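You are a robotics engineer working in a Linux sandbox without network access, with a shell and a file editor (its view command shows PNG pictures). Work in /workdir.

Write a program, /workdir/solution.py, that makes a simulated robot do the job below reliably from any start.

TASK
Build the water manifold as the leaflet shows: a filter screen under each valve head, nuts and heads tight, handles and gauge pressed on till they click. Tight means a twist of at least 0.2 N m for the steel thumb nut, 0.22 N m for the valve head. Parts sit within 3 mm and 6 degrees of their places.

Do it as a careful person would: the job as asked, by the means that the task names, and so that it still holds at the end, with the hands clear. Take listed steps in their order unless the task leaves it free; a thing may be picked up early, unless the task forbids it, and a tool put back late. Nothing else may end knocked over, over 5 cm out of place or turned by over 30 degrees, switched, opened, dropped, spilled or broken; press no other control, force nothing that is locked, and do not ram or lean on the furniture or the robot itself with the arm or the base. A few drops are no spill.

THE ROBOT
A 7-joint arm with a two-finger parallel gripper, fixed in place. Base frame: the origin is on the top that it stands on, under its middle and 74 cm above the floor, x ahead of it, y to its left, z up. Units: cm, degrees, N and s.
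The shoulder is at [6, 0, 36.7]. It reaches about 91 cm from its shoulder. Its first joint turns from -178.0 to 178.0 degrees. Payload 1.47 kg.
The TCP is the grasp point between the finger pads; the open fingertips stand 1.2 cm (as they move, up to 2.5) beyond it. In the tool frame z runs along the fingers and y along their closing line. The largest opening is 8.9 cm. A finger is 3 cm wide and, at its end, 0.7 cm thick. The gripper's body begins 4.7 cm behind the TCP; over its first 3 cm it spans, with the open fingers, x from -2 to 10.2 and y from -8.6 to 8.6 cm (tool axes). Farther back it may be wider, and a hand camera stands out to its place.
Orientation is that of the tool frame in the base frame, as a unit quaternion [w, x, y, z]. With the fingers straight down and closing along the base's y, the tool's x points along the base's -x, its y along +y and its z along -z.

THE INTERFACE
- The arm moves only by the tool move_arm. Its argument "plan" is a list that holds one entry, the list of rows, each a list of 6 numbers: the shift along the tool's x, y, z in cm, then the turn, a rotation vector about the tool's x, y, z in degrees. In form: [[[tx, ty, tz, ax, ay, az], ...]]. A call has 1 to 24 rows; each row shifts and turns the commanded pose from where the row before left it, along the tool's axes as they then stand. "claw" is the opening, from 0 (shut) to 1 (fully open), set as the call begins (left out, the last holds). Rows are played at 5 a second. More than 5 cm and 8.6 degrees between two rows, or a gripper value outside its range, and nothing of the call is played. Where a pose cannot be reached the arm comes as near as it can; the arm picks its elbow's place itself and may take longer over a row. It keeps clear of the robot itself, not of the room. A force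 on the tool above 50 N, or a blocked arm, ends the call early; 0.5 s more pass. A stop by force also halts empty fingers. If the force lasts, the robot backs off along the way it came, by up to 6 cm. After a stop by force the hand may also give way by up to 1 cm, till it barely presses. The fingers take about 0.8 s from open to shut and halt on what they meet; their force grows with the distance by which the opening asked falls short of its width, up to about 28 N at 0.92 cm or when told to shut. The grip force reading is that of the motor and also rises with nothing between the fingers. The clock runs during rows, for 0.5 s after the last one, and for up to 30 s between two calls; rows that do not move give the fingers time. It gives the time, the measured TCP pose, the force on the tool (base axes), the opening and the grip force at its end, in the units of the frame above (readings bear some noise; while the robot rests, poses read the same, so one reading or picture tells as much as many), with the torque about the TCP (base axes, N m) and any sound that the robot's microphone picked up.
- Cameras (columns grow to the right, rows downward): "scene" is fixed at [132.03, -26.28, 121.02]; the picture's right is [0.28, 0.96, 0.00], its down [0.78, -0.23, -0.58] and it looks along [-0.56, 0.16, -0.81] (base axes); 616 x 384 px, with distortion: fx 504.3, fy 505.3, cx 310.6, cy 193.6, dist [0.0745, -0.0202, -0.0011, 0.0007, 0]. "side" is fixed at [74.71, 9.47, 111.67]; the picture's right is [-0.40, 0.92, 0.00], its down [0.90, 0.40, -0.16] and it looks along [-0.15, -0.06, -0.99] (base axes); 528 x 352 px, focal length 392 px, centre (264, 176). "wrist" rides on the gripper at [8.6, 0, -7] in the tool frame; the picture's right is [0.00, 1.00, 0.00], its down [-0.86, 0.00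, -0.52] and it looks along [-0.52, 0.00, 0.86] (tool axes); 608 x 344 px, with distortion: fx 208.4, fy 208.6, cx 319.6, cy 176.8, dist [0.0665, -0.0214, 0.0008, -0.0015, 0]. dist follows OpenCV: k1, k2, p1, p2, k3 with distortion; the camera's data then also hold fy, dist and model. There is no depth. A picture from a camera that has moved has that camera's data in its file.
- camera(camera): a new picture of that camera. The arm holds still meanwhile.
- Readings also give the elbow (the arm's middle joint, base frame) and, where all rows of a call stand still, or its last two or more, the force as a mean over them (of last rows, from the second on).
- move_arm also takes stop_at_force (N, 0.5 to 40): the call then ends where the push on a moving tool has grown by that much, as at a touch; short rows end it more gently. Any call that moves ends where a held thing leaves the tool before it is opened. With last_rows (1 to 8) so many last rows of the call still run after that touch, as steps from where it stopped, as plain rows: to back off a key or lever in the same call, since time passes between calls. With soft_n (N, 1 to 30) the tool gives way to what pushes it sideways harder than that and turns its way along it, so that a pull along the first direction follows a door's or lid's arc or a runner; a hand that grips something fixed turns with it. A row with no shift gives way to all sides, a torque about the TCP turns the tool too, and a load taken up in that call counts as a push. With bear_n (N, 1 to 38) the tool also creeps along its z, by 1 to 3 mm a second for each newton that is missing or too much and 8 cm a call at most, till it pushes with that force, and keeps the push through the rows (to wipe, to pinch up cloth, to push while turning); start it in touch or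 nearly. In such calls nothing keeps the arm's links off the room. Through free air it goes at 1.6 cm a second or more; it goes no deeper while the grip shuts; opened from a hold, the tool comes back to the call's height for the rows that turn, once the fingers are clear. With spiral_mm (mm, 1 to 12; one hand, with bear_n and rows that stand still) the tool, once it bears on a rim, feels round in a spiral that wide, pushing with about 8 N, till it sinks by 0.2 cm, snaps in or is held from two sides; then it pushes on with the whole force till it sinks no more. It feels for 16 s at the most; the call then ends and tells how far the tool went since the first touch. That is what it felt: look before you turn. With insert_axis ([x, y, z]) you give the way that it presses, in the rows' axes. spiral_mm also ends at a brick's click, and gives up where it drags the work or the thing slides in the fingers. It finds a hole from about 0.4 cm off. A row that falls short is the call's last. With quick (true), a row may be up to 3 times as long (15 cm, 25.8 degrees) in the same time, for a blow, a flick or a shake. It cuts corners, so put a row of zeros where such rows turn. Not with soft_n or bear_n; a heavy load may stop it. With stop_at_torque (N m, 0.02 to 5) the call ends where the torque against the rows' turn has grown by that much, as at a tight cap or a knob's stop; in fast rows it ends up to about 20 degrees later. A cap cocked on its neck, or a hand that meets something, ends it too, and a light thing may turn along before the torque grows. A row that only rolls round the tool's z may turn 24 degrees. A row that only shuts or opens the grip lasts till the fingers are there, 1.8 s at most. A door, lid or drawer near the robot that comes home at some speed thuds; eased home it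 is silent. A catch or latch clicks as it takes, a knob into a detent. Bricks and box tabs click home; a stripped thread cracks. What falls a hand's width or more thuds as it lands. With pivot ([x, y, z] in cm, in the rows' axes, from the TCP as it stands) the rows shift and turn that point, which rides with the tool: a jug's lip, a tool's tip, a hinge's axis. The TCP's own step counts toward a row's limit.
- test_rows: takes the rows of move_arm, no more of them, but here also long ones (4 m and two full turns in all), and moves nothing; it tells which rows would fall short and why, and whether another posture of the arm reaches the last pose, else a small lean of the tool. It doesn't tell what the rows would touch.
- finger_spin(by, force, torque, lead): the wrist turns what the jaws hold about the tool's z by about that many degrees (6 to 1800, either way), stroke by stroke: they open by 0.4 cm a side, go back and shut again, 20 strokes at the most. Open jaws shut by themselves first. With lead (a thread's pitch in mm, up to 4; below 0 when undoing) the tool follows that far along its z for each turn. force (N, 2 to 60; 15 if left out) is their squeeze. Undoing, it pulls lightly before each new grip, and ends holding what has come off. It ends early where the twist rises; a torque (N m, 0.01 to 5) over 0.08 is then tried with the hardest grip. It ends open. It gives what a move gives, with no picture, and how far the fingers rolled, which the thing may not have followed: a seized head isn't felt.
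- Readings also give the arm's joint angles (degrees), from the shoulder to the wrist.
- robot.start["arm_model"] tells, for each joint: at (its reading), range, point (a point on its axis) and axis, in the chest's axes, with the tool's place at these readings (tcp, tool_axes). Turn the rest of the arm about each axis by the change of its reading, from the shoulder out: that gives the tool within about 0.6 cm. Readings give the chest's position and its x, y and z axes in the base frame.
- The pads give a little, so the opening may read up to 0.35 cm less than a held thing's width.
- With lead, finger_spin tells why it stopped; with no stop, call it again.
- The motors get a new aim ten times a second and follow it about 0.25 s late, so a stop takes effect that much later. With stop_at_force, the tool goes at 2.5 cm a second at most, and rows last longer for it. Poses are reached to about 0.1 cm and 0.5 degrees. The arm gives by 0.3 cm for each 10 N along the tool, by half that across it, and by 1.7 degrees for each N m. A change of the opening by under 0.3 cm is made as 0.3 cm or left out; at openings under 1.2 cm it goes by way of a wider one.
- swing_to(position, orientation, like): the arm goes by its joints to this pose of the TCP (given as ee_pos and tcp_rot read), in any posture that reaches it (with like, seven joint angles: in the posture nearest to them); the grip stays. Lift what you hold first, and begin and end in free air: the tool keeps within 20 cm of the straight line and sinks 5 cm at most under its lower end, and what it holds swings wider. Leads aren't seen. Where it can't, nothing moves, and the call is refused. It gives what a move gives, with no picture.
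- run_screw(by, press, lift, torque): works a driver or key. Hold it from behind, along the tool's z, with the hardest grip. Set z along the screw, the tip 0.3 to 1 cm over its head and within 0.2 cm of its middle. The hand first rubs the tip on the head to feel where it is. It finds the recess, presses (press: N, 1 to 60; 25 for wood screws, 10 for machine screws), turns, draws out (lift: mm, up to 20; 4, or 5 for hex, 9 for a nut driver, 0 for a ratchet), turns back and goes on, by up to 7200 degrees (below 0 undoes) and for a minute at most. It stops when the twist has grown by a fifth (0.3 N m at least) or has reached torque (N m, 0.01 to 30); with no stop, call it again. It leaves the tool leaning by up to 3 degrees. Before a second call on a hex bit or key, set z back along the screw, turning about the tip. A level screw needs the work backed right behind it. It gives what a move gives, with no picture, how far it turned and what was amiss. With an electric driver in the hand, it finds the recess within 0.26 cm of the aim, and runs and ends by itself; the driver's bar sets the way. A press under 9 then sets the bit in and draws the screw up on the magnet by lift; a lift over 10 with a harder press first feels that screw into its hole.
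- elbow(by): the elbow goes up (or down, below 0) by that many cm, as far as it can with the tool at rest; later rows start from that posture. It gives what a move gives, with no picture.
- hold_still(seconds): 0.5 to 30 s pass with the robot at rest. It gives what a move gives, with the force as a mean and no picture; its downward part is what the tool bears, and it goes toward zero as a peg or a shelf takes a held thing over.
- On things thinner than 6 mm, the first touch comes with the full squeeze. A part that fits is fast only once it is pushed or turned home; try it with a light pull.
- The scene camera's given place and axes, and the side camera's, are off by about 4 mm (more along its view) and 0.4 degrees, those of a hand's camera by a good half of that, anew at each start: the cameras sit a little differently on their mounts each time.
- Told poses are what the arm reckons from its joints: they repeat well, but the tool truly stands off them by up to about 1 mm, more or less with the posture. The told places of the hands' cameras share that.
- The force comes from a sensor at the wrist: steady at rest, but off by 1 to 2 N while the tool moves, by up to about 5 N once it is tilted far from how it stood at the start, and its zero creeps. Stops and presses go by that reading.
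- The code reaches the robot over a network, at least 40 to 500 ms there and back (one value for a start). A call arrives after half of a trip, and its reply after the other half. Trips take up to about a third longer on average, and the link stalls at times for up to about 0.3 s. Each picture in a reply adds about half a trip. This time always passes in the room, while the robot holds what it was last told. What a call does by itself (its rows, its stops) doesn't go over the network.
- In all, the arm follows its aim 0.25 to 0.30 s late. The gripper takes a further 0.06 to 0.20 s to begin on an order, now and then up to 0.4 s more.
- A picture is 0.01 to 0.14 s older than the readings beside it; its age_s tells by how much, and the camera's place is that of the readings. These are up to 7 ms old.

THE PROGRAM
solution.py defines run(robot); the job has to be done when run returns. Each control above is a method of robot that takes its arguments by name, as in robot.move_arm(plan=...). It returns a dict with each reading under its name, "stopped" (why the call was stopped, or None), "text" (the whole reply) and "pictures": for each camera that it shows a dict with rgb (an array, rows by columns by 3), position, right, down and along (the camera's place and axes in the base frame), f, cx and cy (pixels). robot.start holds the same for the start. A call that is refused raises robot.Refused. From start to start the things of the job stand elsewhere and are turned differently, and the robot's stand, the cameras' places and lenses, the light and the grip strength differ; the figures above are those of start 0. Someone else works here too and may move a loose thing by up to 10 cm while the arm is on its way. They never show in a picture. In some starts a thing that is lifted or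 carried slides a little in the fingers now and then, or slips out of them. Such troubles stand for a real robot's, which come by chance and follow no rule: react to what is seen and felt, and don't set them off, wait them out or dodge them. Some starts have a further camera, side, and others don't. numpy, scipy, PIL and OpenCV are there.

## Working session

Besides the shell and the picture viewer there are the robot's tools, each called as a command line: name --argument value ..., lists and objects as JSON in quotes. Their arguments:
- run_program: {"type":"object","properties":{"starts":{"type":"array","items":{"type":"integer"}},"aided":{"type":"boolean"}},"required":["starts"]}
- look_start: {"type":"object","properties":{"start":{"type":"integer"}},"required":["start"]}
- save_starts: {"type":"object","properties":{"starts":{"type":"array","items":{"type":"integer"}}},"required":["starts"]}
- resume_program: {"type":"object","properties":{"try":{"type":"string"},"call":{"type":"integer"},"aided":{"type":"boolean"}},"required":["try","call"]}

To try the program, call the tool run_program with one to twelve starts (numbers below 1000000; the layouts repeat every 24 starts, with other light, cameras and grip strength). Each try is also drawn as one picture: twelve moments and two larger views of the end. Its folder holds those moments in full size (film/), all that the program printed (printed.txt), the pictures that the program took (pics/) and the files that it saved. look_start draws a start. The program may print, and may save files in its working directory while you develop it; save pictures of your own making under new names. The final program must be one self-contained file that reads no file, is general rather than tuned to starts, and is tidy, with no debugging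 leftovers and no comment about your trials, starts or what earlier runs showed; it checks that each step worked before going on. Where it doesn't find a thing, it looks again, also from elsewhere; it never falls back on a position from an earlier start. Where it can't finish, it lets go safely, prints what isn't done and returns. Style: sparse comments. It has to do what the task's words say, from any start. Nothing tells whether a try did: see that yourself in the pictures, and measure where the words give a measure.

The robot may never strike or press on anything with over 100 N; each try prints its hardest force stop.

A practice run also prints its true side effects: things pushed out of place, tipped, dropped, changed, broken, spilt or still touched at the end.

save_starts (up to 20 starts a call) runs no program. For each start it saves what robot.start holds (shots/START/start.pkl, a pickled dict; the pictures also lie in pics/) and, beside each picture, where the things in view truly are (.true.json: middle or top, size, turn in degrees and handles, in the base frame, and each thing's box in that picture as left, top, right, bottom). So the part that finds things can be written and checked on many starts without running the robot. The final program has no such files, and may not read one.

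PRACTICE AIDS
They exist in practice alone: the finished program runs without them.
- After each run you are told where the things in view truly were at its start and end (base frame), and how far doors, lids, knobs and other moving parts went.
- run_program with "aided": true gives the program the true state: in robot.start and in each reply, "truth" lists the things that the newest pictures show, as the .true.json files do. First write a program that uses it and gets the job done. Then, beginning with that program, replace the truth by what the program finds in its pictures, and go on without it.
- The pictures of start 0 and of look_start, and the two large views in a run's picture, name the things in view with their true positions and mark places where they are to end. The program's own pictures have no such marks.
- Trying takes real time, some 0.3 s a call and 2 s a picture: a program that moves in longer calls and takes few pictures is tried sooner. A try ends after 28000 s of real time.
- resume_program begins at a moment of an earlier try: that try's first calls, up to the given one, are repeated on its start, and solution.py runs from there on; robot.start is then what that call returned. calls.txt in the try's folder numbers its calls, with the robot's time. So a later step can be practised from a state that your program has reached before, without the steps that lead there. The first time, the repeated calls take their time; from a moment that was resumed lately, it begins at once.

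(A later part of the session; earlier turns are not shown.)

```bash
cd /workdir && cat exlib.py e3.py e5.py e6.py e7.py; cat t_plan.py t2.sh dev.py show.py
```

```text
import os
class Kind:
    def __init__(s,name,shape): s.name,s.shape=name,shape
class Ex:
    def __init__(s,robot):
        s.robot=robot
        if 'arm_model' not in robot.start:
            st=pickle.load(open('/workdir/shots/0/start.pkl','rb')); r=robot.hold_still(seconds=.5); robot.start={**st,**r}
        s.scene=Scene(); s.arm=Arm(robot,s.scene); s.eyes=Eyes(robot,s.arm,s.scene)
        d=pickle.load(open('/workdir/runs/008_start0/w016.pkl','rb'))
        s.B=s.scene.bench=s.scene.bracket=d['bracket']; s.scene.leaflet=d['leaflet']; s.eyes.mount_error=inverse(d['told'])@d['pose']
    def say(s,tag,full=False):
        r=s.arm.reply; note(tag,'t',r['t'],'B',apply(inverse(s.B),r['ee_pos']),'F',r['force'],'M',r['ft_torque'],'gap',r['finger_gap'],r['grasp_force'],r['stopped'],[l for l in r['text'].split('\n') if l.split(':')[0] not in('t','ee_pos','tcp_rot','force','ft_torque','finger_gap','grasp_force','joint angles','elbow','chest position','chest axes') and not l.startswith('joints allow') and not l.startswith('stopped in')])
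    def go(s,T,opening=None):
        q,ok=s.arm.kin.postures(T); assert ok[0],q
        assert s.arm.travel(q[0],opening),s.arm.reply['text']
    def pick(s,tool,opening,to=0):
        s.go(shifted(tool@pose((0,0,-3)),6*Z),opening); s.arm.line(tool@pose((0,0,-2))); s.arm.line(tool,1,stop_at_force=8); s.say('at')
        s.arm.play([STILL]*3,to); s.say('shut'); s.arm.line(shifted(s.arm.tool,9*Z-3*unit(tool[:3,3]*(1,1,0))),2); s.arm.play([STILL]*3); s.say('lifted'); s.eyes.snap()
    def hover(s,tool,h):
        s.go(shifted(tool,(h+7)*Z)); s.arm.line(shifted(tool,h*Z),2); s.arm.line(shifted(tool,h*Z)); s.say('hover'); note(twist_between(s.arm.tool,shifted(tool,h*Z))); s.eyes.snap()
    def leave(s,opening):
        s.arm.play([STILL]*3,opening); s.say('open'); s.arm.line(shifted(s.arm.tool,8*Z),2); s.eyes.snap(); s.truth()
    def truth(s):
        r=s.robot.camera(camera='wrist')
        for t in r.get('truth',[]):
            p=apply(inverse(s.B),t['centre'])
            if abs(p[0])<14 and abs(p[1])<10: note('    ',t['name'],p,wrap(t['yaw']-135),t['tilt'],{k:v for k,v in t.items() if k not in('name','centre','size','yaw','tilt','box','foot_top_z')})
def grip(z,pitch=0,spin=0,x=0):
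    "tool in part frame: fingertip centre at height z"
    return pose((x,0,z),turn(Z,spin)@turn(Y,pitch)@downward(0))@pose((0,0,-2.5))
def run(robot):
    import resource
    cv2.setNumThreads(1)
    scene=Scene(); arm=Arm(robot,scene); eyes=Eyes(robot,arm,scene)
    pickle.dump(robot.start,open('start.pkl','wb'))
    tr=arm.travel
    def travel(goal,*a,**k):
        t=arm.reply['t']; w=time.time(); r=tr(goal,*a,**k); note('travel',r,goal.round(0),(arm.joints-goal).round(0),arm.reply['stopped'],arm.reply['t']-t,'wall',time.time()-w,time.time()-T0); return r
    arm.travel=travel
    eyes.survey()
    note('cpu',time.process_time(),'mem',resource.getrusage(0).ru_maxrss/1000)
def run(robot):
    e=Ex(robot); a=e.arm; B=e.B
    for P,x in ((flat_pose(66.36,-.86,2.1,135),10.3),(flat_pose(72.97,-9.7,2.1,135),-10.3)):
        g=grip(-.45,0,180)
        e.pick(P@g,4.2)
        T=B@flat_pose(x,0,7.7,0)@g
        e.hover(T,1.6)
        a.line(T,.15,stop_at_force=3); e.say('down'); e.truth()
        a.play([STILL]*5,bear_n=5); e.say('bear'); e.truth()
        if x>0:
            for i in range(3):
                a.play([[0,0,0,0,0,20]]*3,bear_n=4,stop_at_torque=.1); e.say('turn'); e.truth()
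            a.play([STILL]*2,3.5); e.say('open'); e.truth()
            a.play([[0,0,0,0,0,-20]]*9); e.say('back')
        for i in range(6):
            a.read(robot.finger_spin(by=720,lead=1.0,torque=.3)); e.say('spin'); e.truth()
            if a.reply['stopped']: break
        e.leave(4)
    for P,x,y in ((flat_pose(68.39,-5.06,2.5,135),5.5,4.4),(flat_pose(33.11,-10.15,2.5,135),-5.5,-4.4)):
        g=grip(.3,0,180)
        e.pick(P@g,3.2)
        T=B@flat_pose(x-.07,y,6.8+1.3,0)@g
        e.hover(T,.6)
        a.line(shifted(T,-1.4*Z),.15,stop_at_force=3); e.say('down'); e.truth()
        e.leave(2.6)
def choose(kin,P,ph):
    c=[]
    for sp,pi,dx,z in itertools.product((90,270),(ph,-ph),np.arange(-1.2,1.21,.1),np.arange(-2,-1,.1)):
        g=pose((0,0,z),turn(Z,sp)@turn(Y,pi)@downward(0))@pose((dx,0,-2.45)); H=hand_model(3.6)[1]
        u,v=apply(P@g,H)[:,2].min()-1.2,apply(g,H)[:,2].min()+2.45
        if min(u,v)>.18: c.append((u+v,len(c),g))
    return min(c)[2]
def run(robot):
    e=Ex(robot); a=e.arm; B=e.B
    for P,x,y in ((pose((43.92,15.61,2.75),turn(Z,-101+90)@turn(X,90)),5.5,4.4),(pose((36.99,19.22,2.75),turn(Z,-60+90)@turn(X,90)),-5.6,-4.45)):
        g=choose(a.kin,P,57 if x>0 else 33)
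        e.pick(P@g,5.2)
        T=B@flat_pose(-20,-4,1.2+2.45,0)
        c=[T@flat_pose(0,0,0,yaw) for yaw in range(0,360,15)]; q,ok=a.kin.postures([t@g for t in c])
        T=c[int(np.argmin(np.abs(q[:,4])+1000*~ok+np.abs(q[:,6])*.3))]
        e.hover(T@g,1.0); a.line(shifted(T@g,-.3*Z),.15,stop_at_force=3); e.say('down')
        a.play([STILL]*3,5.2); a.line(a.tool@pose((0,0,-5))); a.line(shifted(a.tool,8*Z)); e.eyes.snap()
        t=[t for t in robot.camera(camera='wrist')['truth'] if t['name']=='valve head' and np.linalg.norm(t['centre']-T[:3,3])<3][0]; note(t,T[:3,3],heading(T[:3,0]))
        T=flat_pose(*t['centre'],t['yaw'])
        g=min((grip(-1.7,0,sp) for sp in range(0,360,60)),key=lambda g:angle((T@g)[:3,0],T[:3,3]))
        e.pick(T@g,5.2)
        T=B@flat_pose(x,y,6.8+2.45,0); T[:3,:3]=turn(Z,t['yaw']); T=T@g
        e.hover(T,1.8)
        a.line(shifted(T,-1.4*Z),.15,stop_at_force=4); e.say('down'); e.truth()
        a.play([STILL]*5,bear_n=5,soft_n=1); e.say('bear'); e.truth()
        for i in range(8):
            a.read(robot.finger_spin(by=360,lead=1.5,torque=.33)); e.say('spin'); e.truth()
            if a.reply['stopped']: break
        e.leave(5)
def run(robot):
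    e=Ex(robot); a=e.arm; B=e.B
    P=flat_pose(33.84,-1.34,2.1,-55+180)
    g=grip(-.5,0,180)
    e.pick(P@g,5.0)
    T=flat_pose(43.5,-9.6,10.65+.9,125)@g
    e.hover(T,.6)
    a.line(shifted(T,-1.4*Z),.15,stop_at_force=3); e.say('down'); e.truth()
    for f in (5,10,15,20,25,30,35):
        a.play([STILL]*6,bear_n=f); e.say('bear %d'%f); e.truth()
    a.line(shifted(a.tool,.6*Z),.1,stop_at_force=3); e.say('pull'); e.truth()
    e.leave(5)
    P=flat_pose(34.36,12.38,3.2,135)
    g=grip(.2,0,180)
    e.pick(P@g,6.0)
    T=B@flat_pose(-.03,-4.37,6.8+2,0)@g
    e.hover(T,.6)
    a.line(shifted(T,-1.8*Z),.15,stop_at_force=3); e.say('down'); e.truth()
    for f in (5,10,15,20,25,30,35):
        a.play([STILL]*6,bear_n=f); e.say('bear %d'%f); e.truth()
    a.line(shifted(a.tool,.6*Z),.1,stop_at_force=3); e.say('pull'); e.truth()
    e.leave(5.5)
    note(list(a.reply))
from t_det import *
K={k.name:k for f in FAMILIES for k in f}
class R: pass
SEATS=[(HOT,0,BAR_Y),(COLD,0,-BAR_Y)]+[(k,x,0) for k in(CLAMPS,NUTS) for x in(STUD_X,-STUD_X)]+[(k,x,y) for k in(SCREENS,HEADS) for y in(BAR_Y,-BAR_Y) for x in(PORT_X,-PORT_X)]+[(k,x,y) for k,y in((REDS,BAR_Y),(BLUES,-BAR_Y)) for x in(PORT_X,-PORT_X)]+[(GAUGES,0,-BAR_Y)]
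def world(L):
    d=pickle.load(open(f'tmp/det{L}.pkl','rb')); sc=Scene(); sc.bench=sc.bracket=d['bench']; sc.leaflet=d['leaflet']; sc.things=[Thing(K[n],T) for n,T,_ in d['things']]
    r=R(); r.start=pickle.load(open(f'shots/{L}/start.pkl','rb')); arm=Arm(r,sc); return sc,arm,Planner(arm,sc)
if __name__=='__main__':
  for L in eval(sys.argv[1]):
    sc,arm,pl=world(L); t0=time.time(); out=[]; n=0
    for kind,x,y in SEATS:
        seat=sc.bracket@flat_pose(x,y,0,90*(kind is CLAMPS))
        c=sorted([t for t in sc.of(kind) if not t.fitted],key=lambda t:length(t.pose[:3,3]))
        if not c: continue
        t=c[0]
        for st in range(4):
            s='%s r%.0f t%.0f'%(kind.name,length((t.pose[:3,3]-SHOULDER)[:2]),angle(t.pose[:3,2],Z)); n+=1
            try: g=pl.plan(t,seat)
            except Trouble as e: out.append(s+' NONE'); break
            p=pl.placing(t,g.hold,g.goal,g.joints); arm.load=(t,g.hold); ok=arm.route(g.joints,p.joints,kind.width) is not None; arm.load=None
            if not ok: pickle.dump((g.joints,p.joints),open(f'tmp/nr{L}.pkl','wb'))
            gc=np.min(g.goal.costs)
            if g.cost-gc>float(sys.argv[2]) or not ok or gc>10: out.append(s+' c%.1f g%d tilt%.0f/%.0f roll%.0f op%.1f'%(g.cost-gc,round(angle(p.pose[:3,2],Z)),angle(g.tool[:3,2],-Z),angle((p.pose@inverse(g.hold))[:3,2],-Z),90-angle(g.tool[:3,1],Z),g.opening-kind.width)+' NOROUTE'*(not ok))
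            t.pose=p.pose
            if g.goal.final: break
        t.pose=seat@pose((0,0,kind.home)); t.fitted=True
    print(L,n,'%.0fs'%(time.time()-t0),' | '.join(out))
(python $1 "range(0,24,2)" $2 > tmp/o1.txt 2>&1 & python $1 "range(1,24,2)" $2 > tmp/o2.txt 2>&1; wait); cat tmp/o1.txt tmp/o2.txt
exec(open("/workdir/src/devhead.py").read())
import pickle,glob,sys
for f in sorted(glob.glob('/workdir/src/p*.py')): exec(compile(open(f).read(),f,'exec'))
def q2R(q): return Rotation.from_quat([q[1],q[2],q[3],q[0]]).as_matrix()
def load(path,cam='wrist'):
    o=pickle.load(open(path,'rb'))
    return View(o['pictures'][cam],pose(o['ee_pos'],q2R(o['tcp_rot'])),o['finger_gap']) if cam=='wrist' else View(o['pictures'][cam])
def crop(v,items,centre=None,half=None,out=450,col=(0,255,0),img=None,grid=False):
    img=v.rgb if img is None else img
    if centre is None:
        uv=np.vstack([v.project(apply(T,s.corners)) for s,T in items]); centre=(uv.min(0)+uv.max(0))/2; half=half or (uv.max(0)-uv.min(0)).max()/2+8
    k=out/(2*half); M=np.array([[k,0,out/2-k*centre[0]],[0,k,out/2-k*centre[1]]])
    im=cv2.warpAffine(np.ascontiguousarray(img[:,:,::-1]),M,(out,out),flags=cv2.INTER_CUBIC)
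    for s,T in items:
        e,f=s.visible_edges(apply(inverse(T),v.eye),4/k/v.scale(T[:3,3]))
        for u in v.project(apply(T,s.edge_points(e,f)[0])):
            u=M@[*u,1]
            if 0<=u[0]<out-1 and 0<=u[1]<out-1: im[int(round(u[1])),int(round(u[0]))]=col
    return im
def sheet(ims,cols,name='/workdir/tmp/a.png'):
    ims=list(ims)
    while len(ims)%cols: ims.append(np.zeros_like(ims[0]))
    cv2.imwrite(name,np.vstack([np.hstack(ims[i:i+cols]) for i in range(0,len(ims),cols)]))
def ortho(v,T,xr,yr,k=40,grid=1):
    xs=np.arange(xr[0],xr[1],1/k); ys=np.arange(yr[1],yr[0],-1/k); G=np.stack([*np.meshgrid(xs,ys),np.zeros((len(ys),len(xs)))],-1)
    uv=v.project(apply(T,G)).astype(np.float32); im=cv2.remap(np.ascontiguousarray(v.rgb[:,:,::-1]),uv[...,0],uv[...,1],cv2.INTER_CUBIC)
    for x in np.arange(np.ceil(xr[0]/grid)*grid,xr[1],grid):
        cv2.putText(im,'%g'%x,(int((x-xr[0])*k)-6,12),0,.4,(0,255,0),1)
        for y in np.arange(np.ceil(yr[0]/grid)*grid,yr[1],grid): cv2.drawMarker(im,(int(round((x-xr[0])*k)),int(round((yr[1]-y)*k))),(0,255,0),0,5)
    for y in np.arange(np.ceil(yr[0]/grid)*grid,yr[1],grid): cv2.putText(im,'%g'%y,(0,int((yr[1]-y)*k)+4),0,.4,(0,255,0),1)
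    return im
MNT=pose((8.55,0,-7.03),frame((-0.5166,0,0.8562),Y))
def load(path,cam='wrist',gap=8.87):
    o=pickle.load(open(path,'rb')); v=View(o['pictures'][cam])
    return View(o['pictures'][cam],v.told@inverse(MNT),o.get('finger_gap',gap)) if cam=='wrist' else v
import os
def mkview(d,err=None):
    T=d['told']; v=View(dict(rgb=d['rgb'],position=T[:3,3],right=T[:3,0],down=T[:3,1],along=T[:3,2],f=d['focal'][0],fy=d['focal'][1],cx=d['centre'][0],cy=d['centre'][1],dist=d['dist']),d['tool'],d['gap'])
    v.pose=d['pose'] if err is None else v.told@err; v.d=d
    return v
def loadrun(path):
    ds=[pickle.load(open(f,'rb')) for f in sorted(glob.glob(path+'/w*.pkl'))]
    err=inverse(ds[-1]['told'])@ds[-1]['pose']
    return [mkview(d,err) for d in ds]
def label(im,t):
    im=np.ascontiguousarray(im); cv2.putText(im,str(t),(3,14),0,.5,(0,0,0),3); cv2.putText(im,str(t),(3,14),0,.5,(0,255,255),1); return im
def best(V,p,n=4,r=1.5):
    c=[]; p=np.array(p,float)
    for v in V:
        u=v.project(p); m=r*v.scale(p)
        if (p-v.eye)@v.pose[:3,2]>0 and all(v.shows(u+np.array(d)) for d in((0,0),(m,0),(-m,0),(0,m),(0,-m))): c.append((-v.scale(p),len(c),v))
    return [x[2] for x in sorted(c)[:n]]
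from dev import *
run=sorted(glob.glob('runs/'+sys.argv[1]+'*'))[0] if not os.path.isdir('runs/'+sys.argv[1]) else 'runs/'+sys.argv[1]
fs=sorted(glob.glob(run+'/w*.pkl')); idx=eval(sys.argv[2]) if len(sys.argv)>2 else range(len(fs))
if os.path.exists('tmp/a.png'): os.remove('tmp/a.png')
sheet([label(pickle.load(open(fs[i],'rb'))['rgb'][:,:,::-1],i) for i in idx],3 if len(idx)>4 else 2)
```

View /workdir/start0/pics/000_scene.png

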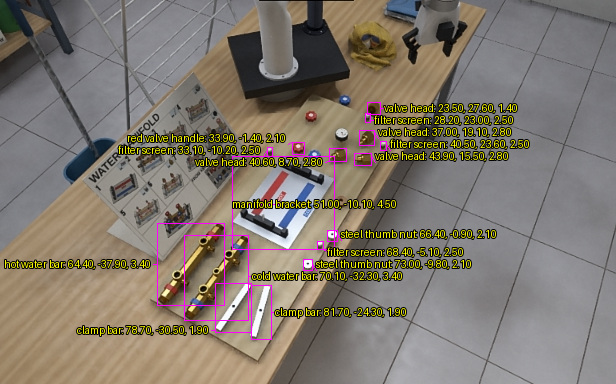

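```bash
cd /workdir && ls runs; cat runs/014_start0/log.txt | cut -c1-260 | grep -v '^    ' | head -70; cat e4.py; grep -v '^    ' runs/009_start0/log.txt | cut -c1-220 | head -50
```

```text
004_start0
005_start0
006_start0
008_start0
008_start14
008_start21
008_start23
009_start0
010_start0
011_start0
012_start0
013_start0
014_start0
015_start24
015_start25
015_start27
015_start28
015_start29
015_start30
015_start31
015_start32
015_start33
015_start34
015_start35
015_start36
016_start26
016_start37
016_start39
016_start40
016_start41
016_start42
016_start43
016_start44
016_start46
at t 702.3 B [18.17  5.59  4.15] F [-0.4, -0.3, 0.0] M [0.05, -0.07, 0.02] gap 5.08 0.2 None ['stops so far: 1, the hardest at 70 N']
shut t 704.0 B [18.18  5.59  4.16] F [-0.4, -0.2, 0.4] M [0.05, -0.08, 0.02] gap 3.69 27.8 None ['mean force: [-0.44, -0.22, 0.25]', 'stops so far: 1, the hardest at 70 N']
lifted t 707.0 B [20.38  7.66 13.09] F [-0.2, 0.0, -0.2] M [0.01, -0.05, 0.02] gap 3.69 28.2 None ['mean force: [-0.28, 0.05, -0.15]', 'stops so far: 1, the hardest at 70 N']
hover t 712.1 B [ 5.54  4.46 14.19] F [-0.3, -0.1, -0.1] M [0.03, -0.06, 0.02] gap 3.69 27.9 None ['stops so far: 1, the hardest at 70 N']
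[-0.03 -0.05 -0.04  0.   -0.    0.  ]
down t 715.5 B [ 5.52  4.47 12.64] F [-0.5, 0.2, 0.7] M [0.0, -0.08, 0.03] gap 3.69 28.5 stopped in row 12: the force on the tool changed by as much as was asked; the commanded pose now lies on the row's line, as far along as the tool got ['stops so far: 1, th
bear 5 t 717.7 B [ 5.52  4.47 12.62] F [-2.6, 0.7, 5.4] M [-0.02, -0.02, 0.03] gap 3.69 28.1 None ['mean force: [-2.34, 0.74, 5.03]', 'stops so far: 1, the hardest at 70 N']
bear 10 t 719.9 B [ 5.52  4.47 12.62] F [-3.9, 0.9, 8.4] M [0.0, -0.01, 0.03] gap 3.69 27.6 None ['mean force: [-4.18, 1.23, 9.3]', 'stops so far: 1, the hardest at 70 N']
bear 15 t 722.0 B [ 5.52  4.45 12.61] F [-6.0, 1.5, 13.5] M [0.01, 0.07, 0.03] gap 3.69 27.6 None ['mean force: [-6.42, 1.77, 14.48]', 'stops so far: 1, the hardest at 70 N']
bear 20 t 724.2 B [ 5.51  4.45 12.6 ] F [-8.1, 2.2, 18.6] M [0.01, 0.12, 0.04] gap 3.69 27.5 None ['mean force: [-8.5, 2.31, 19.26]', 'stops so far: 1, the hardest at 70 N']
bear 25 t 726.4 B [ 5.45  4.49 12.22] F [-7.6, 1.8, 21.6] M [0.02, 0.2, 0.02] gap 3.69 27.9 None ['mean force: [-8.69, 1.98, 21.82]', 'heard: snap', 'stops so far: 1, the hardest at 70 N']
bear 30 t 728.6 B [ 5.26  4.51 11.07] F [-7.4, -2.5, 21.7] M [-0.01, 0.09, 0.04] gap 3.69 27.7 None ['mean force: [-7.53, -0.82, 21.53]', 'stops so far: 1, the hardest at 70 N']
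bear 35 t 730.8 B [ 5.2   4.5  10.25] F [-11.1, -1.4, 34.2] M [0.01, 0.27, 0.04] gap 3.63 27.7 None ['mean force: [-9.35, -1.95, 29.4]', 'stops so far: 1, the hardest at 70 N']
pull t 732.1 B [ 5.2   4.5  10.26] F [-0.3, -0.3, 0.4] M [0.01, -0.04, 0.01] gap 3.63 28.0 stopped in row 2: the force on the tool changed by as much as was asked; the commanded pose now lies on the row's line, as far along as the tool got ['stops so far: 1, t
open t 734.1 B [ 5.2   4.5  10.25] F [-0.2, -0.3, 0.0] M [0.05, -0.05, 0.03] gap 5.05 0.0 None ['mean force: [-0.25, -0.28, 0.13]', 'stops so far: 1, the hardest at 70 N']
at t 741.9 B [27.63 -4.3   5.9 ] F [-0.2, -0.1, -0.1] M [0.02, -0.06, 0.02] gap 6.04 0.1 None ['stops so far: 1, the hardest at 70 N']
shut t 743.6 B [27.64 -4.32  5.89] F [0.0, -0.3, 0.2] M [0.07, -0.04, 0.02] gap 3.91 27.9 None ['mean force: [0.06, -0.07, 0.2]', 'stops so far: 1, the hardest at 70 N']
lifted t 746.6 B [28.91 -1.58 14.88] F [0.0, 0.0, -0.7] M [0.0, -0.01, 0.02] gap 3.91 27.6 None ['mean force: [-0.08, -0.05, -0.62]', 'stops so far: 1, the hardest at 70 N']
hover t 753.0 B [-0.03 -4.46 12.03] F [0.1, 0.3, -0.6] M [-0.04, -0.01, 0.03] gap 3.91 28.1 None ['stops so far: 1, the hardest at 70 N']
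[-0.06 -0.07  0.07  0.   -0.    0.  ]
down t 756.8 B [-0.03 -4.31 10.29] F [-0.1, 0.4, 0.4] M [-0.01, -0.06, 0.03] gap 3.91 27.5 stopped in row 14: the force on the tool changed by as much as was asked; the commanded pose now lies on the row's line, as far along as the tool got ['stops so far: 1, 
bear 5 t 759.0 B [-0.07 -4.35 10.28] F [-1.3, 0.1, 5.6] M [-0.01, 0.0, 0.03] gap 3.91 28.1 None ['mean force: [-0.95, 0.23, 4.18]', 'stops so far: 1, the hardest at 70 N']
bear 10 t 761.1 B [-0.06 -4.37 10.25] F [-3.3, 0.5, 10.0] M [-0.03, 0.11, 0.03] gap 3.91 27.9 None ['mean force: [-3.01, 0.55, 9.41]', 'stops so far: 1, the hardest at 70 N']
bear 15 t 763.3 B [-0.08 -4.38 10.25] F [-5.4, 1.0, 14.3] M [-0.06, 0.19, 0.02] gap 3.91 27.8 None ['mean force: [-5.22, 0.9, 13.98]', 'stops so far: 1, the hardest at 70 N']
bear 20 t 765.5 B [-0.08 -4.4  10.24] F [-8.1, 1.4, 19.4] M [-0.06, 0.19, 0.02] gap 3.91 27.7 None ['mean force: [-8.01, 1.33, 19.21]', 'stops so far: 1, the hardest at 70 N']
bear 25 t 767.7 B [-0.09 -4.4  10.23] F [-9.9, 2.8, 23.3] M [0.01, 0.24, 0.03] gap 3.91 28.0 None ['mean force: [-10.22, 2.23, 23.9]', 'stops so far: 1, the hardest at 70 N']
bear 30 t 769.9 B [-0.1  -4.43 10.2 ] F [-12.8, 2.1, 29.6] M [0.01, 0.33, 0.02] gap 3.91 28.1 None ['mean force: [-12.77, 2.26, 29.02]', 'stops so far: 1, the hardest at 70 N']
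bear 35 t 772.1 B [-0.15 -4.36  9.93] F [-12.9, 1.9, 30.9] M [-0.04, 0.28, 0.0] gap 3.91 27.9 None ['mean force: [-14.67, 2.48, 32.6]', 'heard: snap', 'stops so far: 1, the hardest at 70 N']
pull t 773.4 B [-0.13 -4.37  9.93] F [-0.9, 1.0, 0.8] M [-0.16, -0.12, 0.0] gap 3.91 28.0 stopped in row 1: the force on the tool changed by as much as was asked; the commanded pose now lies on the row's line, as far along as the tool got ['stops so far: 1, th
open t 775.3 B [-0.13 -4.37  9.93] F [-0.4, 0.4, 0.2] M [-0.06, -0.07, 0.02] gap 5.52 0.1 None ['mean force: [-0.52, 0.37, 0.22]', 'stops so far: 1, the hardest at 70 N']
['stopped', 'text', 't', 'ee_pos', 'tcp_rot', 'force', 'ft_torque', 'finger_gap', 'grasp_force', 'joint angles', 'elbow', "joints allow a turn about the tool's z of", 'chest position', 'chest axes', 'stops so far', 'truth', 'pictures']
import os
class Kind:
    def __init__(s,name,shape): s.name,s.shape=name,shape
class Ex:
    def __init__(s,robot):
        s.robot=robot
        if 'arm_model' not in robot.start:
            st=pickle.load(open('/workdir/shots/0/start.pkl','rb')); r=robot.hold_still(seconds=.5); robot.start={**st,**r}
        s.scene=Scene(); s.arm=Arm(robot,s.scene); s.eyes=Eyes(robot,s.arm,s.scene)
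        d=pickle.load(open('/workdir/runs/008_start0/w016.pkl','rb'))
        s.B=s.scene.bench=s.scene.bracket=d['bracket']; s.scene.leaflet=d['leaflet']; s.eyes.mount_error=inverse(d['told'])@d['pose']
    def say(s,tag,full=False):
        r=s.arm.reply; note(tag,'t',r['t'],'B',apply(inverse(s.B),r['ee_pos']),'F',r['force'],'M',r['ft_torque'],'gap',r['finger_gap'],r['grasp_force'],r['stopped'],[l for l in r['text'].split('\n') if l.split(':')[0] not in('t','ee_pos','tcp_rot','force','ft_torque','finger_gap','grasp_force','joint angles','elbow','chest position','chest axes')])
    def go(s,T,opening=None):
        q,ok=s.arm.kin.postures(T); assert ok[0],q
        assert s.arm.travel(q[0],opening),s.arm.reply['text']
    def pick(s,tool,opening,to=0):
        s.go(shifted(tool@pose((0,0,-3)),6*Z),opening); s.arm.line(tool@pose((0,0,-2))); s.arm.line(tool,1,stop_at_force=8); s.say('at')
        s.arm.play([STILL]*3,to); s.say('shut'); s.arm.line(shifted(s.arm.tool,9*Z-3*unit(tool[:3,3]*(1,1,0))),2); s.arm.play([STILL]*3); s.say('lifted'); s.eyes.snap()
    def hover(s,tool,h):
        s.go(shifted(tool,(h+7)*Z)); s.arm.line(shifted(tool,h*Z),2); s.arm.line(shifted(tool,h*Z)); s.say('hover'); note(twist_between(s.arm.tool,shifted(tool,h*Z))); s.eyes.snap()
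    def leave(s,opening):
        s.arm.play([STILL]*3,opening); s.say('open'); s.arm.line(shifted(s.arm.tool,8*Z),2); s.eyes.snap(); s.truth()
    def truth(s):
        r=s.robot.camera(camera='wrist')
        for t in r.get('truth',[]):
            p=apply(inverse(s.B),t['centre'])
            if abs(p[0])<14 and abs(p[1])<10: note('    ',t['name'],p,wrap(t['yaw']-135),t['tilt'],{k:v for k,v in t.items() if k not in('name','centre','size','yaw','tilt','box','foot_top_z')})
def grip(z,pitch=0,spin=0,x=0):
    "tool in part frame: fingertip centre at height z"
    return pose((x,0,z),turn(Z,spin)@turn(Y,pitch)@downward(0))@pose((0,0,-2.5))
def run(robot):
    e=Ex(robot); a=e.arm; B=e.B
    for P,y in ((flat_pose(64.4,-37.9,2.8,134.6)@pose((.05,.53,0)),4.4),(flat_pose(70.1,-32.3,2.8,134.6)@pose((.08,.53,0)),-4.4)):
        g=grip(-.8,-15,180)
        e.pick(P@g,4.6)
        T=B@pose((0,y,4.0))@g
        e.hover(T,2.8)
        a.line(shifted(T,-.3*Z),.25,stop_at_force=12); e.say('down')
        e.leave(4.2)
    for P,x in ((flat_pose(78.72,-30.4,1.9,135),10.3),(flat_pose(81.68,-24.27,1.9,152),-10.3)):
        g=grip(.35,-32,180,x=-.5)
        e.pick(P@g,3.2)
        T=B@flat_pose(x,0,6.0,90)@g
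        e.hover(T,2.9)
        a.line(shifted(T,-.3*Z),.2,stop_at_force=4); e.say('down')
        a.play([STILL]*5,bear_n=8,spiral_mm=4,insert_axis=list(-a.tool[2,:3])); e.say('spiral')
        e.leave(3)
at t 12.6 B [-28.67   9.95   4.42] F [-0.2, -0.1, 0.4] M [0.04, -0.02, 0.02] gap 4.56 0.0 None ["joints allow a turn about the tool's z of: [190.0, -220.0]"]
shut t 14.4 B [-28.64   9.99   4.4 ] F [-0.8, -1.0, 0.3] M [0.0, -0.1, -0.03] gap 2.6 27.9 None ['mean force: [-0.62, -0.5, 0.43]', "joints allow a turn about the tool's z of: [190.0, -220.0]"]
lifted t 19.0 B [-25.65  10.8   13.39] F [0.2, -0.4, -5.4] M [0.08, 0.06, 0.01] gap 2.6 28.2 None ['mean force: [-0.01, -0.54, -5.4]', "joints allow a turn about the tool's z of: [190.0, -220.0]"]
hover t 25.2 B [0.55 4.39 8.41] F [0.0, -0.8, -5.7] M [0.12, -0.01, 0.0] gap 2.6 27.8 None ["joints allow a turn about the tool's z of: [200.0, -260.0]"]
[-0.08  0.07  0.   -0.   -0.01 -0.  ]
down t 29.1 B [0.65 4.41 5.71] F [-0.1, -0.4, -5.6] M [0.01, -0.03, 0.0] gap 2.6 28.2 stopped in row 13: the force on the tool changed by as much as was asked; the commanded pose now lies on the row's line, as far along 
open t 30.8 B [0.65 4.41 5.7 ] F [0.0, -0.3, 0.0] M [0.05, -0.01, 0.02] gap 4.15 0.1 None ['mean force: [-0.23, -0.29, -0.67]', "joints allow a turn about the tool's z of: [200.0, -270.0]"]
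at t 38.1 B [-28.58   2.06   4.49] F [0.1, -0.1, -0.3] M [0.01, 0.0, 0.01] gap 4.56 0.0 None ["joints allow a turn about the tool's z of: [180.0, -220.0]"]
shut t 39.8 B [-28.55   2.02   4.44] F [-0.3, 0.2, 0.2] M [0.01, 0.0, 0.01] gap 2.6 28.4 None ['mean force: [-0.17, -0.13, -0.03]', "joints allow a turn about the tool's z of: [180.0, -220.0]"]
lifted t 43.0 B [-25.73   3.06  13.37] F [0.0, -0.4, -5.5] M [0.09, 0.03, 0.01] gap 2.6 28.0 None ['mean force: [-0.03, -0.29, -5.47]', "joints allow a turn about the tool's z of: [180.0, -230.0]"]
hover t 48.1 B [ 0.69 -4.33  8.41] F [0.0, -0.3, -5.6] M [0.07, 0.02, 0.01] gap 2.6 27.8 None ["joints allow a turn about the tool's z of: [180.0, -270.0]"]
[ 0.08  0.02  0.   -0.   -0.01 -0.  ]
down t 51.7 B [ 0.63 -4.42  5.73] F [-3.7, -1.8, 3.3] M [0.08, 0.23, 0.24] gap 2.6 27.5 None ["joints allow a turn about the tool's z of: [180.0, -270.0]"]
open t 53.9 B [ 0.64 -4.41  5.73] F [-0.2, -0.2, 0.0] M [0.03, -0.04, 0.02] gap 4.15 0.2 None ['mean force: [-0.29, -0.18, -0.92]', "joints allow a turn about the tool's z of: [180.0, -270.0]"]
at t 62.8 B [-33.14  -5.96   4.22] F [0.0, -0.2, -0.1] M [0.04, 0.0, 0.03] gap 3.16 0.0 None ["joints allow a turn about the tool's z of: [160.0, -240.0]"]
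shut t 64.5 B [-33.12  -6.01   4.27] F [-0.5, 0.5, 0.7] M [-0.05, -0.02, -0.02] gap 1.52 28.1 None ['mean force: [-0.02, -0.36, 0.25]', "joints allow a turn about the tool's z of: [160.0, -240.0]"]
lifted t 67.6 B [-30.42  -4.76  13.23] F [-0.1, -0.4, -0.7] M [0.07, -0.01, 0.03] gap 1.52 28.3 None ['mean force: [-0.11, -0.35, -0.82]', "joints allow a turn about the tool's z of: [170.0, -240.0]"]
hover t 77.8 B [10.26  0.81 11.35] F [-0.3, -0.5, -0.8] M [0.06, -0.05, 0.01] gap 1.49 28.0 None ["joints allow a turn about the tool's z of: [310.0, -30.0]"]
[-0.04  0.02  0.02 -0.    0.   -0.01]
down t 82.1 B [10.27  0.88  8.48] F [-0.6, -0.3, 0.2] M [-0.01, 0.0, 0.0] gap 1.49 27.6 stopped in row 16: the force on the tool changed by as much as was asked; the commanded pose now lies on the row's line, as far alon
spiral t 89.8 B [10.14  0.95  8.48] F [-0.7, -0.2, 0.1] M [0.06, -0.03, 0.02] gap 1.49 28.0 stopped in row 5: it sank and bears again, or is held from two sides; the commanded pose is now the measured one ['mean force: [
open t 91.4 B [10.14  0.93  8.47] F [0.1, -0.4, -0.1] M [0.05, 0.0, 0.03] gap 3.01 0.0 None ['mean force: [-0.03, -0.3, -0.14]', "joints allow a turn about the tool's z of: [320.0, -20.0]"]
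at t 101.3 B [-30.97 -12.08   4.36] F [0.1, -0.3, -0.2] M [0.05, 0.02, 0.02] gap 3.32 0.0 None ["joints allow a turn about the tool's z of: [190.0, -220.0]"]
shut t 103.0 B [-30.97 -12.09   4.37] F [0.1, -0.2, 0.1] M [0.03, 0.0, 0.02] gap 1.52 28.0 None ['mean force: [0.21, -0.31, 0.13]', "joints allow a turn about the tool's z of: [190.0, -220.0]"]
lifted t 106.0 B [-28.34 -10.62  13.39] F [0.1, -0.2, -0.9] M [0.04, 0.0, 0.02] gap 1.52 28.2 None ['mean force: [0.21, -0.28, -0.73]', "joints allow a turn about the tool's z of: [190.0, -230.0]"]
hover t 114.1 B [-10.32   0.83  11.42] F [-0.1, -0.3, -0.8] M [0.05, -0.03, 0.01] gap 1.49 28.1 None ["joints allow a turn about the tool's z of: [300.0, -130.0]"]
[-0.01  0.02 -0.05 -0.    0.    0.  ]
down t 118.6 B [-10.4    0.82   8.61] F [-0.1, -0.2, 0.8] M [0.09, -0.06, 0.02] gap 1.49 27.6 stopped in row 17: the force on the tool changed by as much as was asked; the commanded pose now lies on the row's line, as fa
spiral t 135.9 B [-10.22   0.96   8.53] F [11.3, -4.2, 3.9] M [0.04, -0.15, -0.03] gap 1.52 27.5 None ['mean force: [0.67, -0.03, 7.05]', "joints allow a turn about the tool's z of: [300.0, -130.0]", 'the tool went since
open t 138.1 B [-10.24   0.96   8.54] F [0.3, 0.0, 0.0] M [-0.01, 0.03, 0.01] gap 3.01 0.1 None ['mean force: [0.41, -0.18, 0.06]', "joints allow a turn about the tool's z of: [300.0, -130.0]"]
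```

```bash
cd /workdir && for r in 011 012 013; do echo == $r; cat runs/${r}_start0/log.txt | grep -v 'clamp bar\|water bar\|bracket' | sed 's/the commanded pose now.*got//' | cut -c1-230 | head -62; done
```

```text
== 011
== 012
== 013
at t 552.7 B [ 22.93 -13.14   4.24] F [-0.1, 0.1, 0.3] M [-0.05, -0.02, 0.01] gap 5.24 0.0 None []
shut t 554.4 B [ 22.92 -13.15   4.26] F [-0.2, 0.0, 0.6] M [-0.03, -0.01, 0.01] gap 3.6 27.7 None ['mean force: [-0.3, 0.09, 0.43]']
lifted t 557.4 B [ 24.28 -10.47  13.26] F [-0.3, 0.1, -0.9] M [-0.04, -0.05, -0.01] gap 3.6 27.3 None ['mean force: [-0.45, 0.07, -1.04]']
hover t 564.4 B [-18.89  -3.22   8.04] F [-9.9, 2.2, 43.3] M [1.64, 4.04, 0.43] gap 3.6 27.6 None ['stops so far: 1, the hardest at 70 N']
[-0.18  0.17 -3.   -0.03 -0.07 -0.  ]
down t 565.9 B [-18.92  -3.22   8.06] F [0.9, -0.6, 1.6] M [0.1, 0.25, 0.06] gap 3.6 27.6 stopped in row 2: the force on the tool changed by as much as was asked;  ['stops so far: 1, the hardest at 70 N']
{'name': 'valve head', 'centre': [67.2, -21.8, 3.7], 'size': [3.6, 3.1, 4.9], 'yaw': 75.0, 'tilt': 0, 'foot_top_z': [1.2, 6.1]} [ 67.47 -21.82   3.65] 74.54
at t 576.1 B [-19.77  -3.83   4.43] F [-0.1, 0.0, -0.2] M [0.0, -0.02, 0.02] gap 5.24 0.0 None ['stops so far: 1, the hardest at 70 N']
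shut t 577.8 B [-19.75  -3.89   4.45] F [-0.5, -0.3, 0.0] M [-0.03, -0.01, 0.02] gap 3.13 27.8 None ['mean force: [-0.28, -0.38, 0.1]', 'stops so far: 1, the hardest at 70 N']
lifted t 580.8 B [-17.13  -2.4   13.41] F [0.0, 0.0, -1.0] M [-0.01, 0.0, 0.03] gap 3.13 27.9 None ['mean force: [-0.08, 0.08, -0.99]', 'stops so far: 1, the hardest at 70 N']
hover t 585.5 B [ 5.45  4.44 11.82] F [0.0, -0.1, -0.9] M [0.01, -0.01, 0.03] gap 3.13 27.7 None ['stops so far: 1, the hardest at 70 N']
[-0.01  0.06  0.03 -0.   -0.    0.  ]
down t 589.8 B [5.45 4.43 9.8 ] F [-0.5, 0.6, -0.4] M [0.01, -0.01, 0.02] gap 3.13 27.9 stopped in row 17: the force on the tool changed by as much as was asked;  ['stops so far: 1, the hardest at 70 N']
     filter screen [5.52 4.37 6.7 ] -34.0 0 {}
     filter screen [-5.65 -4.41  6.7 ] -57.0 0 {}
     steel thumb nut [-10.35   0.08   7.7 ] 35.0 0 {}
     steel thumb nut [10.23  0.03  7.7 ] 32.0 0 {}
     valve head [5.31 4.44 9.  ] -60.0 0 {}
bear t 591.8 B [5.56 4.47 9.58] F [-0.3, 0.2, -0.8] M [-0.02, -0.03, 0.03] gap 3.13 27.8 None ['mean force: [-0.91, 0.66, 1.16]', 'stops so far: 1, the hardest at 70 N']
     filter screen [5.45 4.45 6.7 ] -34.0 0 {}
     filter screen [-5.65 -4.41  6.7 ] -57.0 0 {}
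     steel thumb nut [-10.35   0.08   7.7 ] 36.0 0 {}
     steel thumb nut [10.23  0.03  7.7 ] 32.0 0 {}
     valve head [5.52 4.52 8.9 ] -60.0 0 {}
spin t 620.9 B [5.54 4.47 9.34] F [0.0, 0.2, 0.2] M [-0.04, 0.0, 0.02] gap 4.77 0.1 None ['mean force: [-0.19, 0.15, 0.06]', 'stops so far: 1, the hardest at 70 N', 'fingers rolled: 360.0', 'strokes: 4']
     filter screen [5.52 4.52 6.7 ] -33.0 0 {}
     filter screen [-5.65 -4.41  6.7 ] -57.0 0 {}
     steel thumb nut [-10.35   0.08   7.7 ] 36.0 0 {}
     steel thumb nut [10.3  0.1  7.7] 32.0 0 {}
     valve head [5.45 4.45 8.6 ] -60.0 0 {}
spin t 650.5 B [5.54 4.49 9.25] F [-0.1, 0.1, -0.3] M [-0.01, -0.03, 0.02] gap 4.77 0.0 None ['mean force: [-0.16, 0.05, -0.84]', 'stops so far: 1, the hardest at 70 N', 'fingers rolled: 360.0', 'strokes: 4']
     filter screen [5.52 4.52 6.7 ] -33.0 0 {}
     filter screen [-5.58 -4.34  6.7 ] -57.0 0 {}
     steel thumb nut [-10.35   0.08   7.7 ] 36.0 0 {}
     steel thumb nut [10.3  0.1  7.7] 32.0 0 {}
     valve head [5.52 4.52 8.4 ] -60.0 0 {}
spin t 680.1 B [5.49 4.54 9.1 ] F [0.0, -0.2, 0.3] M [0.03, -0.02, 0.02] gap 4.77 0.1 None ['mean force: [0.0, -0.11, 0.12]', 'stops so far: 1, the hardest at 70 N', 'fingers rolled: 360.0', 'strokes: 4']
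     filter screen [5.52 4.52 6.7 ] -33.0 0 {}
     filter screen [-5.58 -4.34  6.7 ] -57.0 0 {}
     steel thumb nut [-10.35   0.08   7.7 ] 36.0 0 {}
     steel thumb nut [10.3  0.1  7.7] 32.0 0 {}
     valve head [5.52 4.52 8.2 ] -61.0 0 {}
spin t 694.3 B [5.53 4.54 9.08] F [-0.1, -0.3, -0.2] M [0.06, -0.04, 0.02] gap 4.77 0.1 the twist at the wrist rose to the torque asked for ['mean force: [-0.11, -0.26, -0.07]', 'stops so far: 1, the hardest at 70 N', 'fingers rol
     filter screen [5.52 4.52 6.7 ] -33.0 0 {}
     filter screen [-5.58 -4.34  6.7 ] -57.0 0 {}
     steel thumb nut [-10.35   0.08   7.7 ] 36.0 0 {}
     steel thumb nut [10.3  0.1  7.7] 32.0 0 {}
     valve head [5.52 4.52 8.2 ] -106.0 0 {}
open t 695.9 B [5.53 4.54 9.08] F [0.0, -0.3, 0.1] M [0.05, -0.02, 0.03] gap 5.08 0.0 None ['mean force: [-0.12, -0.36, -0.11]', 'stops so far: 1, the hardest at 70 N']
     filter screen [5.52 4.52 6.7 ] -33.0 0 {}
     filter screen [-5.58 -4.34  6.7 ] -57.0 0 {}
     steel thumb nut [-10.35   0.08   7.7 ] 36.0 0 {}
     steel thumb nut [10.3  0.1  7.7] 32.0 0 {}
     valve head [5.52 4.52 8.2 ] -106.0 0 {}
at t 705.8 B [ 28.66 -11.     5.06] F [0.5, 1.0, 2.7] M [-0.11, -0.02, -0.03] gap 5.27 0.0 stopped in row 3: the force on the tool changed by as much as was asked;  ['stops so far: 1, the hardest at 70 N']
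shut t 707.7 B [ 28.64 -10.93   5.07] F [-0.6, -1.5, 2.9] M [0.06, -0.01, -0.03] gap 2.45 28.1 None ['mean force: [-0.43, -0.86, 2.5]', 'stops so far: 1, the hardest at 70 N']
lifted t 710.8 B [29.63 -8.01 14.03] F [-0.4, -0.2, -0.7] M [-0.05, -0.09, -0.06] gap 2.45 28.2 None ['mean force: [-0.47, -0.26, -0.75]', 'stops so far: 1, the hardest at 70 N']cat: runs/011_start0/log.txt: No such file or directory
cat: runs/012_start0/log.txt: No such file or directory
```

```bash
cd /workdir && cat runs/010_start0/log.txt | grep -v 'clamp bar\|water bar\|bracket' | sed 's/the commanded pose now.*got//' | cut -c1-200 | head -52; cat runs/010_start0/calls.txt | tail -25 | cut -c1-150; cat truth.py | head -30
```

```text
at t 146.4 B [ -4.32 -17.87   4.23] F [0.0, -0.5, 0.3] M [0.05, -0.01, 0.0] gap 4.19 0.2 None []
shut t 148.1 B [ -4.3  -17.89   4.2 ] F [0.0, -0.3, 0.3] M [0.06, 0.01, 0.01] gap 2.39 27.8 None ['mean force: [0.17, -0.3, 0.23]']
lifted t 151.2 B [ -2.21 -15.74  13.13] F [0.2, -0.2, -0.6] M [0.04, 0.03, 0.0] gap 2.39 28.2 None ['mean force: [0.21, -0.35, -0.57]']
hover t 155.7 B [1.035e+01 1.000e-02 1.130e+01] F [0.1, 0.0, -0.6] M [0.01, 0.0, 0.0] gap 2.39 27.5 None []
[ 0.04 -0.03  0.05  0.   -0.   -0.  ]
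down t 158.3 B [10.33  0.02 10.37] F [-0.9, -0.6, 1.1] M [0.05, 0.0, -0.02] gap 2.33 27.6 stopped in row 8: the force on the tool changed by as much as was asked;  []
     steel thumb nut [10.23  0.03  8.3 ] 66.0 0 {}
bear t 160.3 B [10.33  0.02 10.37] F [-1.7, -0.4, 3.3] M [0.08, 0.0, -0.02] gap 2.33 27.7 None ['mean force: [-2.32, -0.28, 3.92]']
     steel thumb nut [10.23  0.03  8.3 ] 66.0 0 {}
turn t 161.9 B [10.31 -0.07 10.34] F [-0.6, -0.5, 3.1] M [0.07, 0.08, 0.02] gap 2.33 28.0 None []
     steel thumb nut [10.23  0.03  8.3 ] 6.0 0 {}
turn t 163.5 B [10.21 -0.08 10.34] F [1.8, -1.5, 2.7] M [0.01, 0.03, 0.01] gap 2.33 28.1 None []
     steel thumb nut [10.23  0.03  8.3 ] -54.0 0 {}
turn t 165.1 B [10.17  0.04 10.34] F [1.6, -3.6, -1.8] M [0.2, -0.12, -0.02] gap 2.33 27.4 None []
     steel thumb nut [10.23  0.03  8.2 ] -114.0 0 {}
open t 166.7 B [10.29 -0.05 10.27] F [-0.2, -0.1, 0.1] M [0.03, -0.04, 0.0] gap 3.56 0.1 None ['mean force: [0.28, -0.75, -0.28]']
     steel thumb nut [10.23  0.03  8.2 ] -114.0 0 {}
back t 169.5 B [10.32 -0.06 10.26] F [0.4, -0.2, -0.1] M [0.04, 0.06, 0.0] gap 3.56 0.0 None []
spin t 218.1 B [10.23  0.04 10.03] F [0.0, 0.0, 0.0] M [0.02, -0.03, 0.0] gap 3.56 0.0 None ['mean force: [-0.14, -0.17, -0.08]', 'fingers rolled: 720.0', 'strokes: 6']
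     steel thumb nut [10.23  0.03  8.  ] -113.0 0 {}
spin t 266.9 B [10.24  0.09  9.85] F [-0.2, -0.1, 0.1] M [0.02, -0.04, 0.01] gap 3.56 0.1 None ['mean force: [-0.17, 0.01, 0.05]', 'fingers rolled: 720.0', 'strokes: 6']
     steel thumb nut [10.23  0.03  7.8 ] -114.0 0 {}
spin t 314.6 B [10.31  0.09  9.73] F [0.2, -0.1, 0.0] M [0.02, 0.01, 0.0] gap 3.56 0.0 the twist at the wrist rose to the torque asked for ['mean force: [0.32, 0.14, 0.08]', 'fingers rolled: 560.0', '
     steel thumb nut [10.23  0.03  7.7 ] 32.0 0 {}
open t 316.4 B [10.32  0.09  9.73] F [0.2, 0.2, 0.0] M [-0.02, 0.01, 0.0] gap 4.03 0.0 None ['mean force: [0.14, 0.12, 0.01]']
     steel thumb nut [10.23  0.03  7.7 ] 32.0 0 {}
at t 323.8 B [-15.24 -16.47   4.11] F [0.5, 0.0, -0.1] M [0.0, 0.06, 0.01] gap 4.03 0.0 None []
shut t 325.5 B [-15.24 -16.45   4.09] F [-0.1, -0.3, 0.1] M [0.04, -0.03, 0.01] gap 2.39 27.6 None ['mean force: [0.07, -0.12, -0.05]']
lifted t 328.7 B [-12.84 -14.65  13.15] F [0.1, 0.1, -0.4] M [-0.01, 0.01, 0.01] gap 2.39 27.5 None ['mean force: [-0.01, 0.1, -0.4]']
hover t 332.9 B [-10.29   0.02  11.35] F [0.3, -0.3, -0.2] M [0.05, 0.01, 0.0] gap 2.39 27.8 None []
[ 0.02  0.01 -0.    0.    0.    0.01]
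down t 335.6 B [-10.2    0.03  10.29] F [-0.6, 0.0, 0.0] M [0.04, -0.06, 0.01] gap 2.33 27.9 stopped in row 9: the force on the tool changed by as much as was asked;  []
     steel thumb nut [-10.35   0.08   8.3 ] 69.0 0 {}
     steel thumb nut [10.23  0.03  7.7 ] 32.0 0 {}
bear t 337.6 B [-10.2    0.03  10.29] F [-4.0, 0.9, 3.4] M [0.08, -0.08, 0.02] gap 2.33 28.3 None ['mean force: [-4.28, 1.21, 4.58]']
     steel thumb nut [-10.35   0.08   8.3 ] 69.0 0 {}
     steel thumb nut [10.23  0.03  7.7 ] 32.0 0 {}
spin t 386.1 B [-10.37   0.04  10.13] F [-0.2, -0.4, -0.1] M [0.05, -0.04, 0.02] gap 3.56 0.1 None ['mean force: [-0.02, -0.25, -0.09]', 'fingers rolled: 720.0', 'strokes: 6']
     steel thumb nut [-10.35   0.08   8.1 ] 67.0 0 {}
     steel thumb nut [10.23  0.03  7.7 ] 32.0 0 {}
spin t 434.9 B [-10.33   0.07  10.02] F [0.2, -0.1, -0.1] M [0.02, 0.02, 0.02] gap 3.56 0.1 None ['mean force: [0.22, -0.08, -0.11]', 'fingers rolled: 720.0', 'strokes: 6']
     steel thumb nut [-10.35   0.08   7.9 ] 67.0 0 {}
     steel thumb nut [10.23  0.03  7.7 ] 32.0 0 {}
spin t 484.2 B [-10.42   0.08   9.73] F [-0.5, -0.1, -0.2] M [0.02, -0.09, 0.01] gap 3.56 0.1 None ['mean force: [-0.34, 0.14, -0.21]', 'fingers rolled: 720.0', 'strokes: 6']
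     steel thumb nut [-10.35   0.08   7.7 ] 67.0 0 {}
     steel thumb nut [10.23  0.03  7.7 ] 32.0 0 {}
spin t 498.2 B [-10.43   0.08   9.7 ] F [0.0, 0.1, 0.0] M [-0.02, -0.01, 0.02] gap 3.56 0.1 the twist at the wrist rose to the torque asked for ['mean force: [0.02, 0.12, 0.13]', 'fingers rolled: 17.0
     steel thumb nut [-10.35   0.08   7.7 ] 35.0 0 {}
     steel thumb nut [10.23  0.03  7.7 ] 32.0 0 {}
open t 500.0 B [-10.43   0.08   9.7 ] F [0.0, 0.1, 0.0] M [-0.02, 0.0, 0.02] gap 4.03 0.1 None ['mean force: [-0.03, 0.06, 0.15]']
     steel thumb nut [-10.35   0.08   7.7 ] 35.0 0 {}
     steel thumb nut [10.23  0.03  7.7 ] 32.0 0 {}
142 517.5 s move_arm
143 517.6 s camera
144 520.0 s move_arm
145 520.2 s camera
146 522.0 s move_arm
147 523.5 s move_arm
148 523.6 s camera
149 523.9 s camera
150 525.4 s move_arm
151 526.7 s move_arm
152 528.2 s move_arm
153 530.1 s move_arm
154 531.9 s move_arm
155 533.2 s move_arm
156 533.5 s camera
157 536.5 s move_arm
158 538.0 s move_arm
159 539.0 s move_arm
160 539.1 s camera
161 542.4 s move_arm
162 542.6 s camera
163 544.4 s move_arm
164 545.9 s move_arm
165 546.1 s camera
166 546.4 s camera
import json,numpy as np,glob
def things(s):
    seen={}
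    for f in glob.glob(f'/workdir/shots/{s}/pics/000_*.true.json'):
        for t in json.load(open(f))['things']:
            seen[(t['name'],tuple(t['centre']))]=t
    return [t for k,t in sorted(seen.items())]
```

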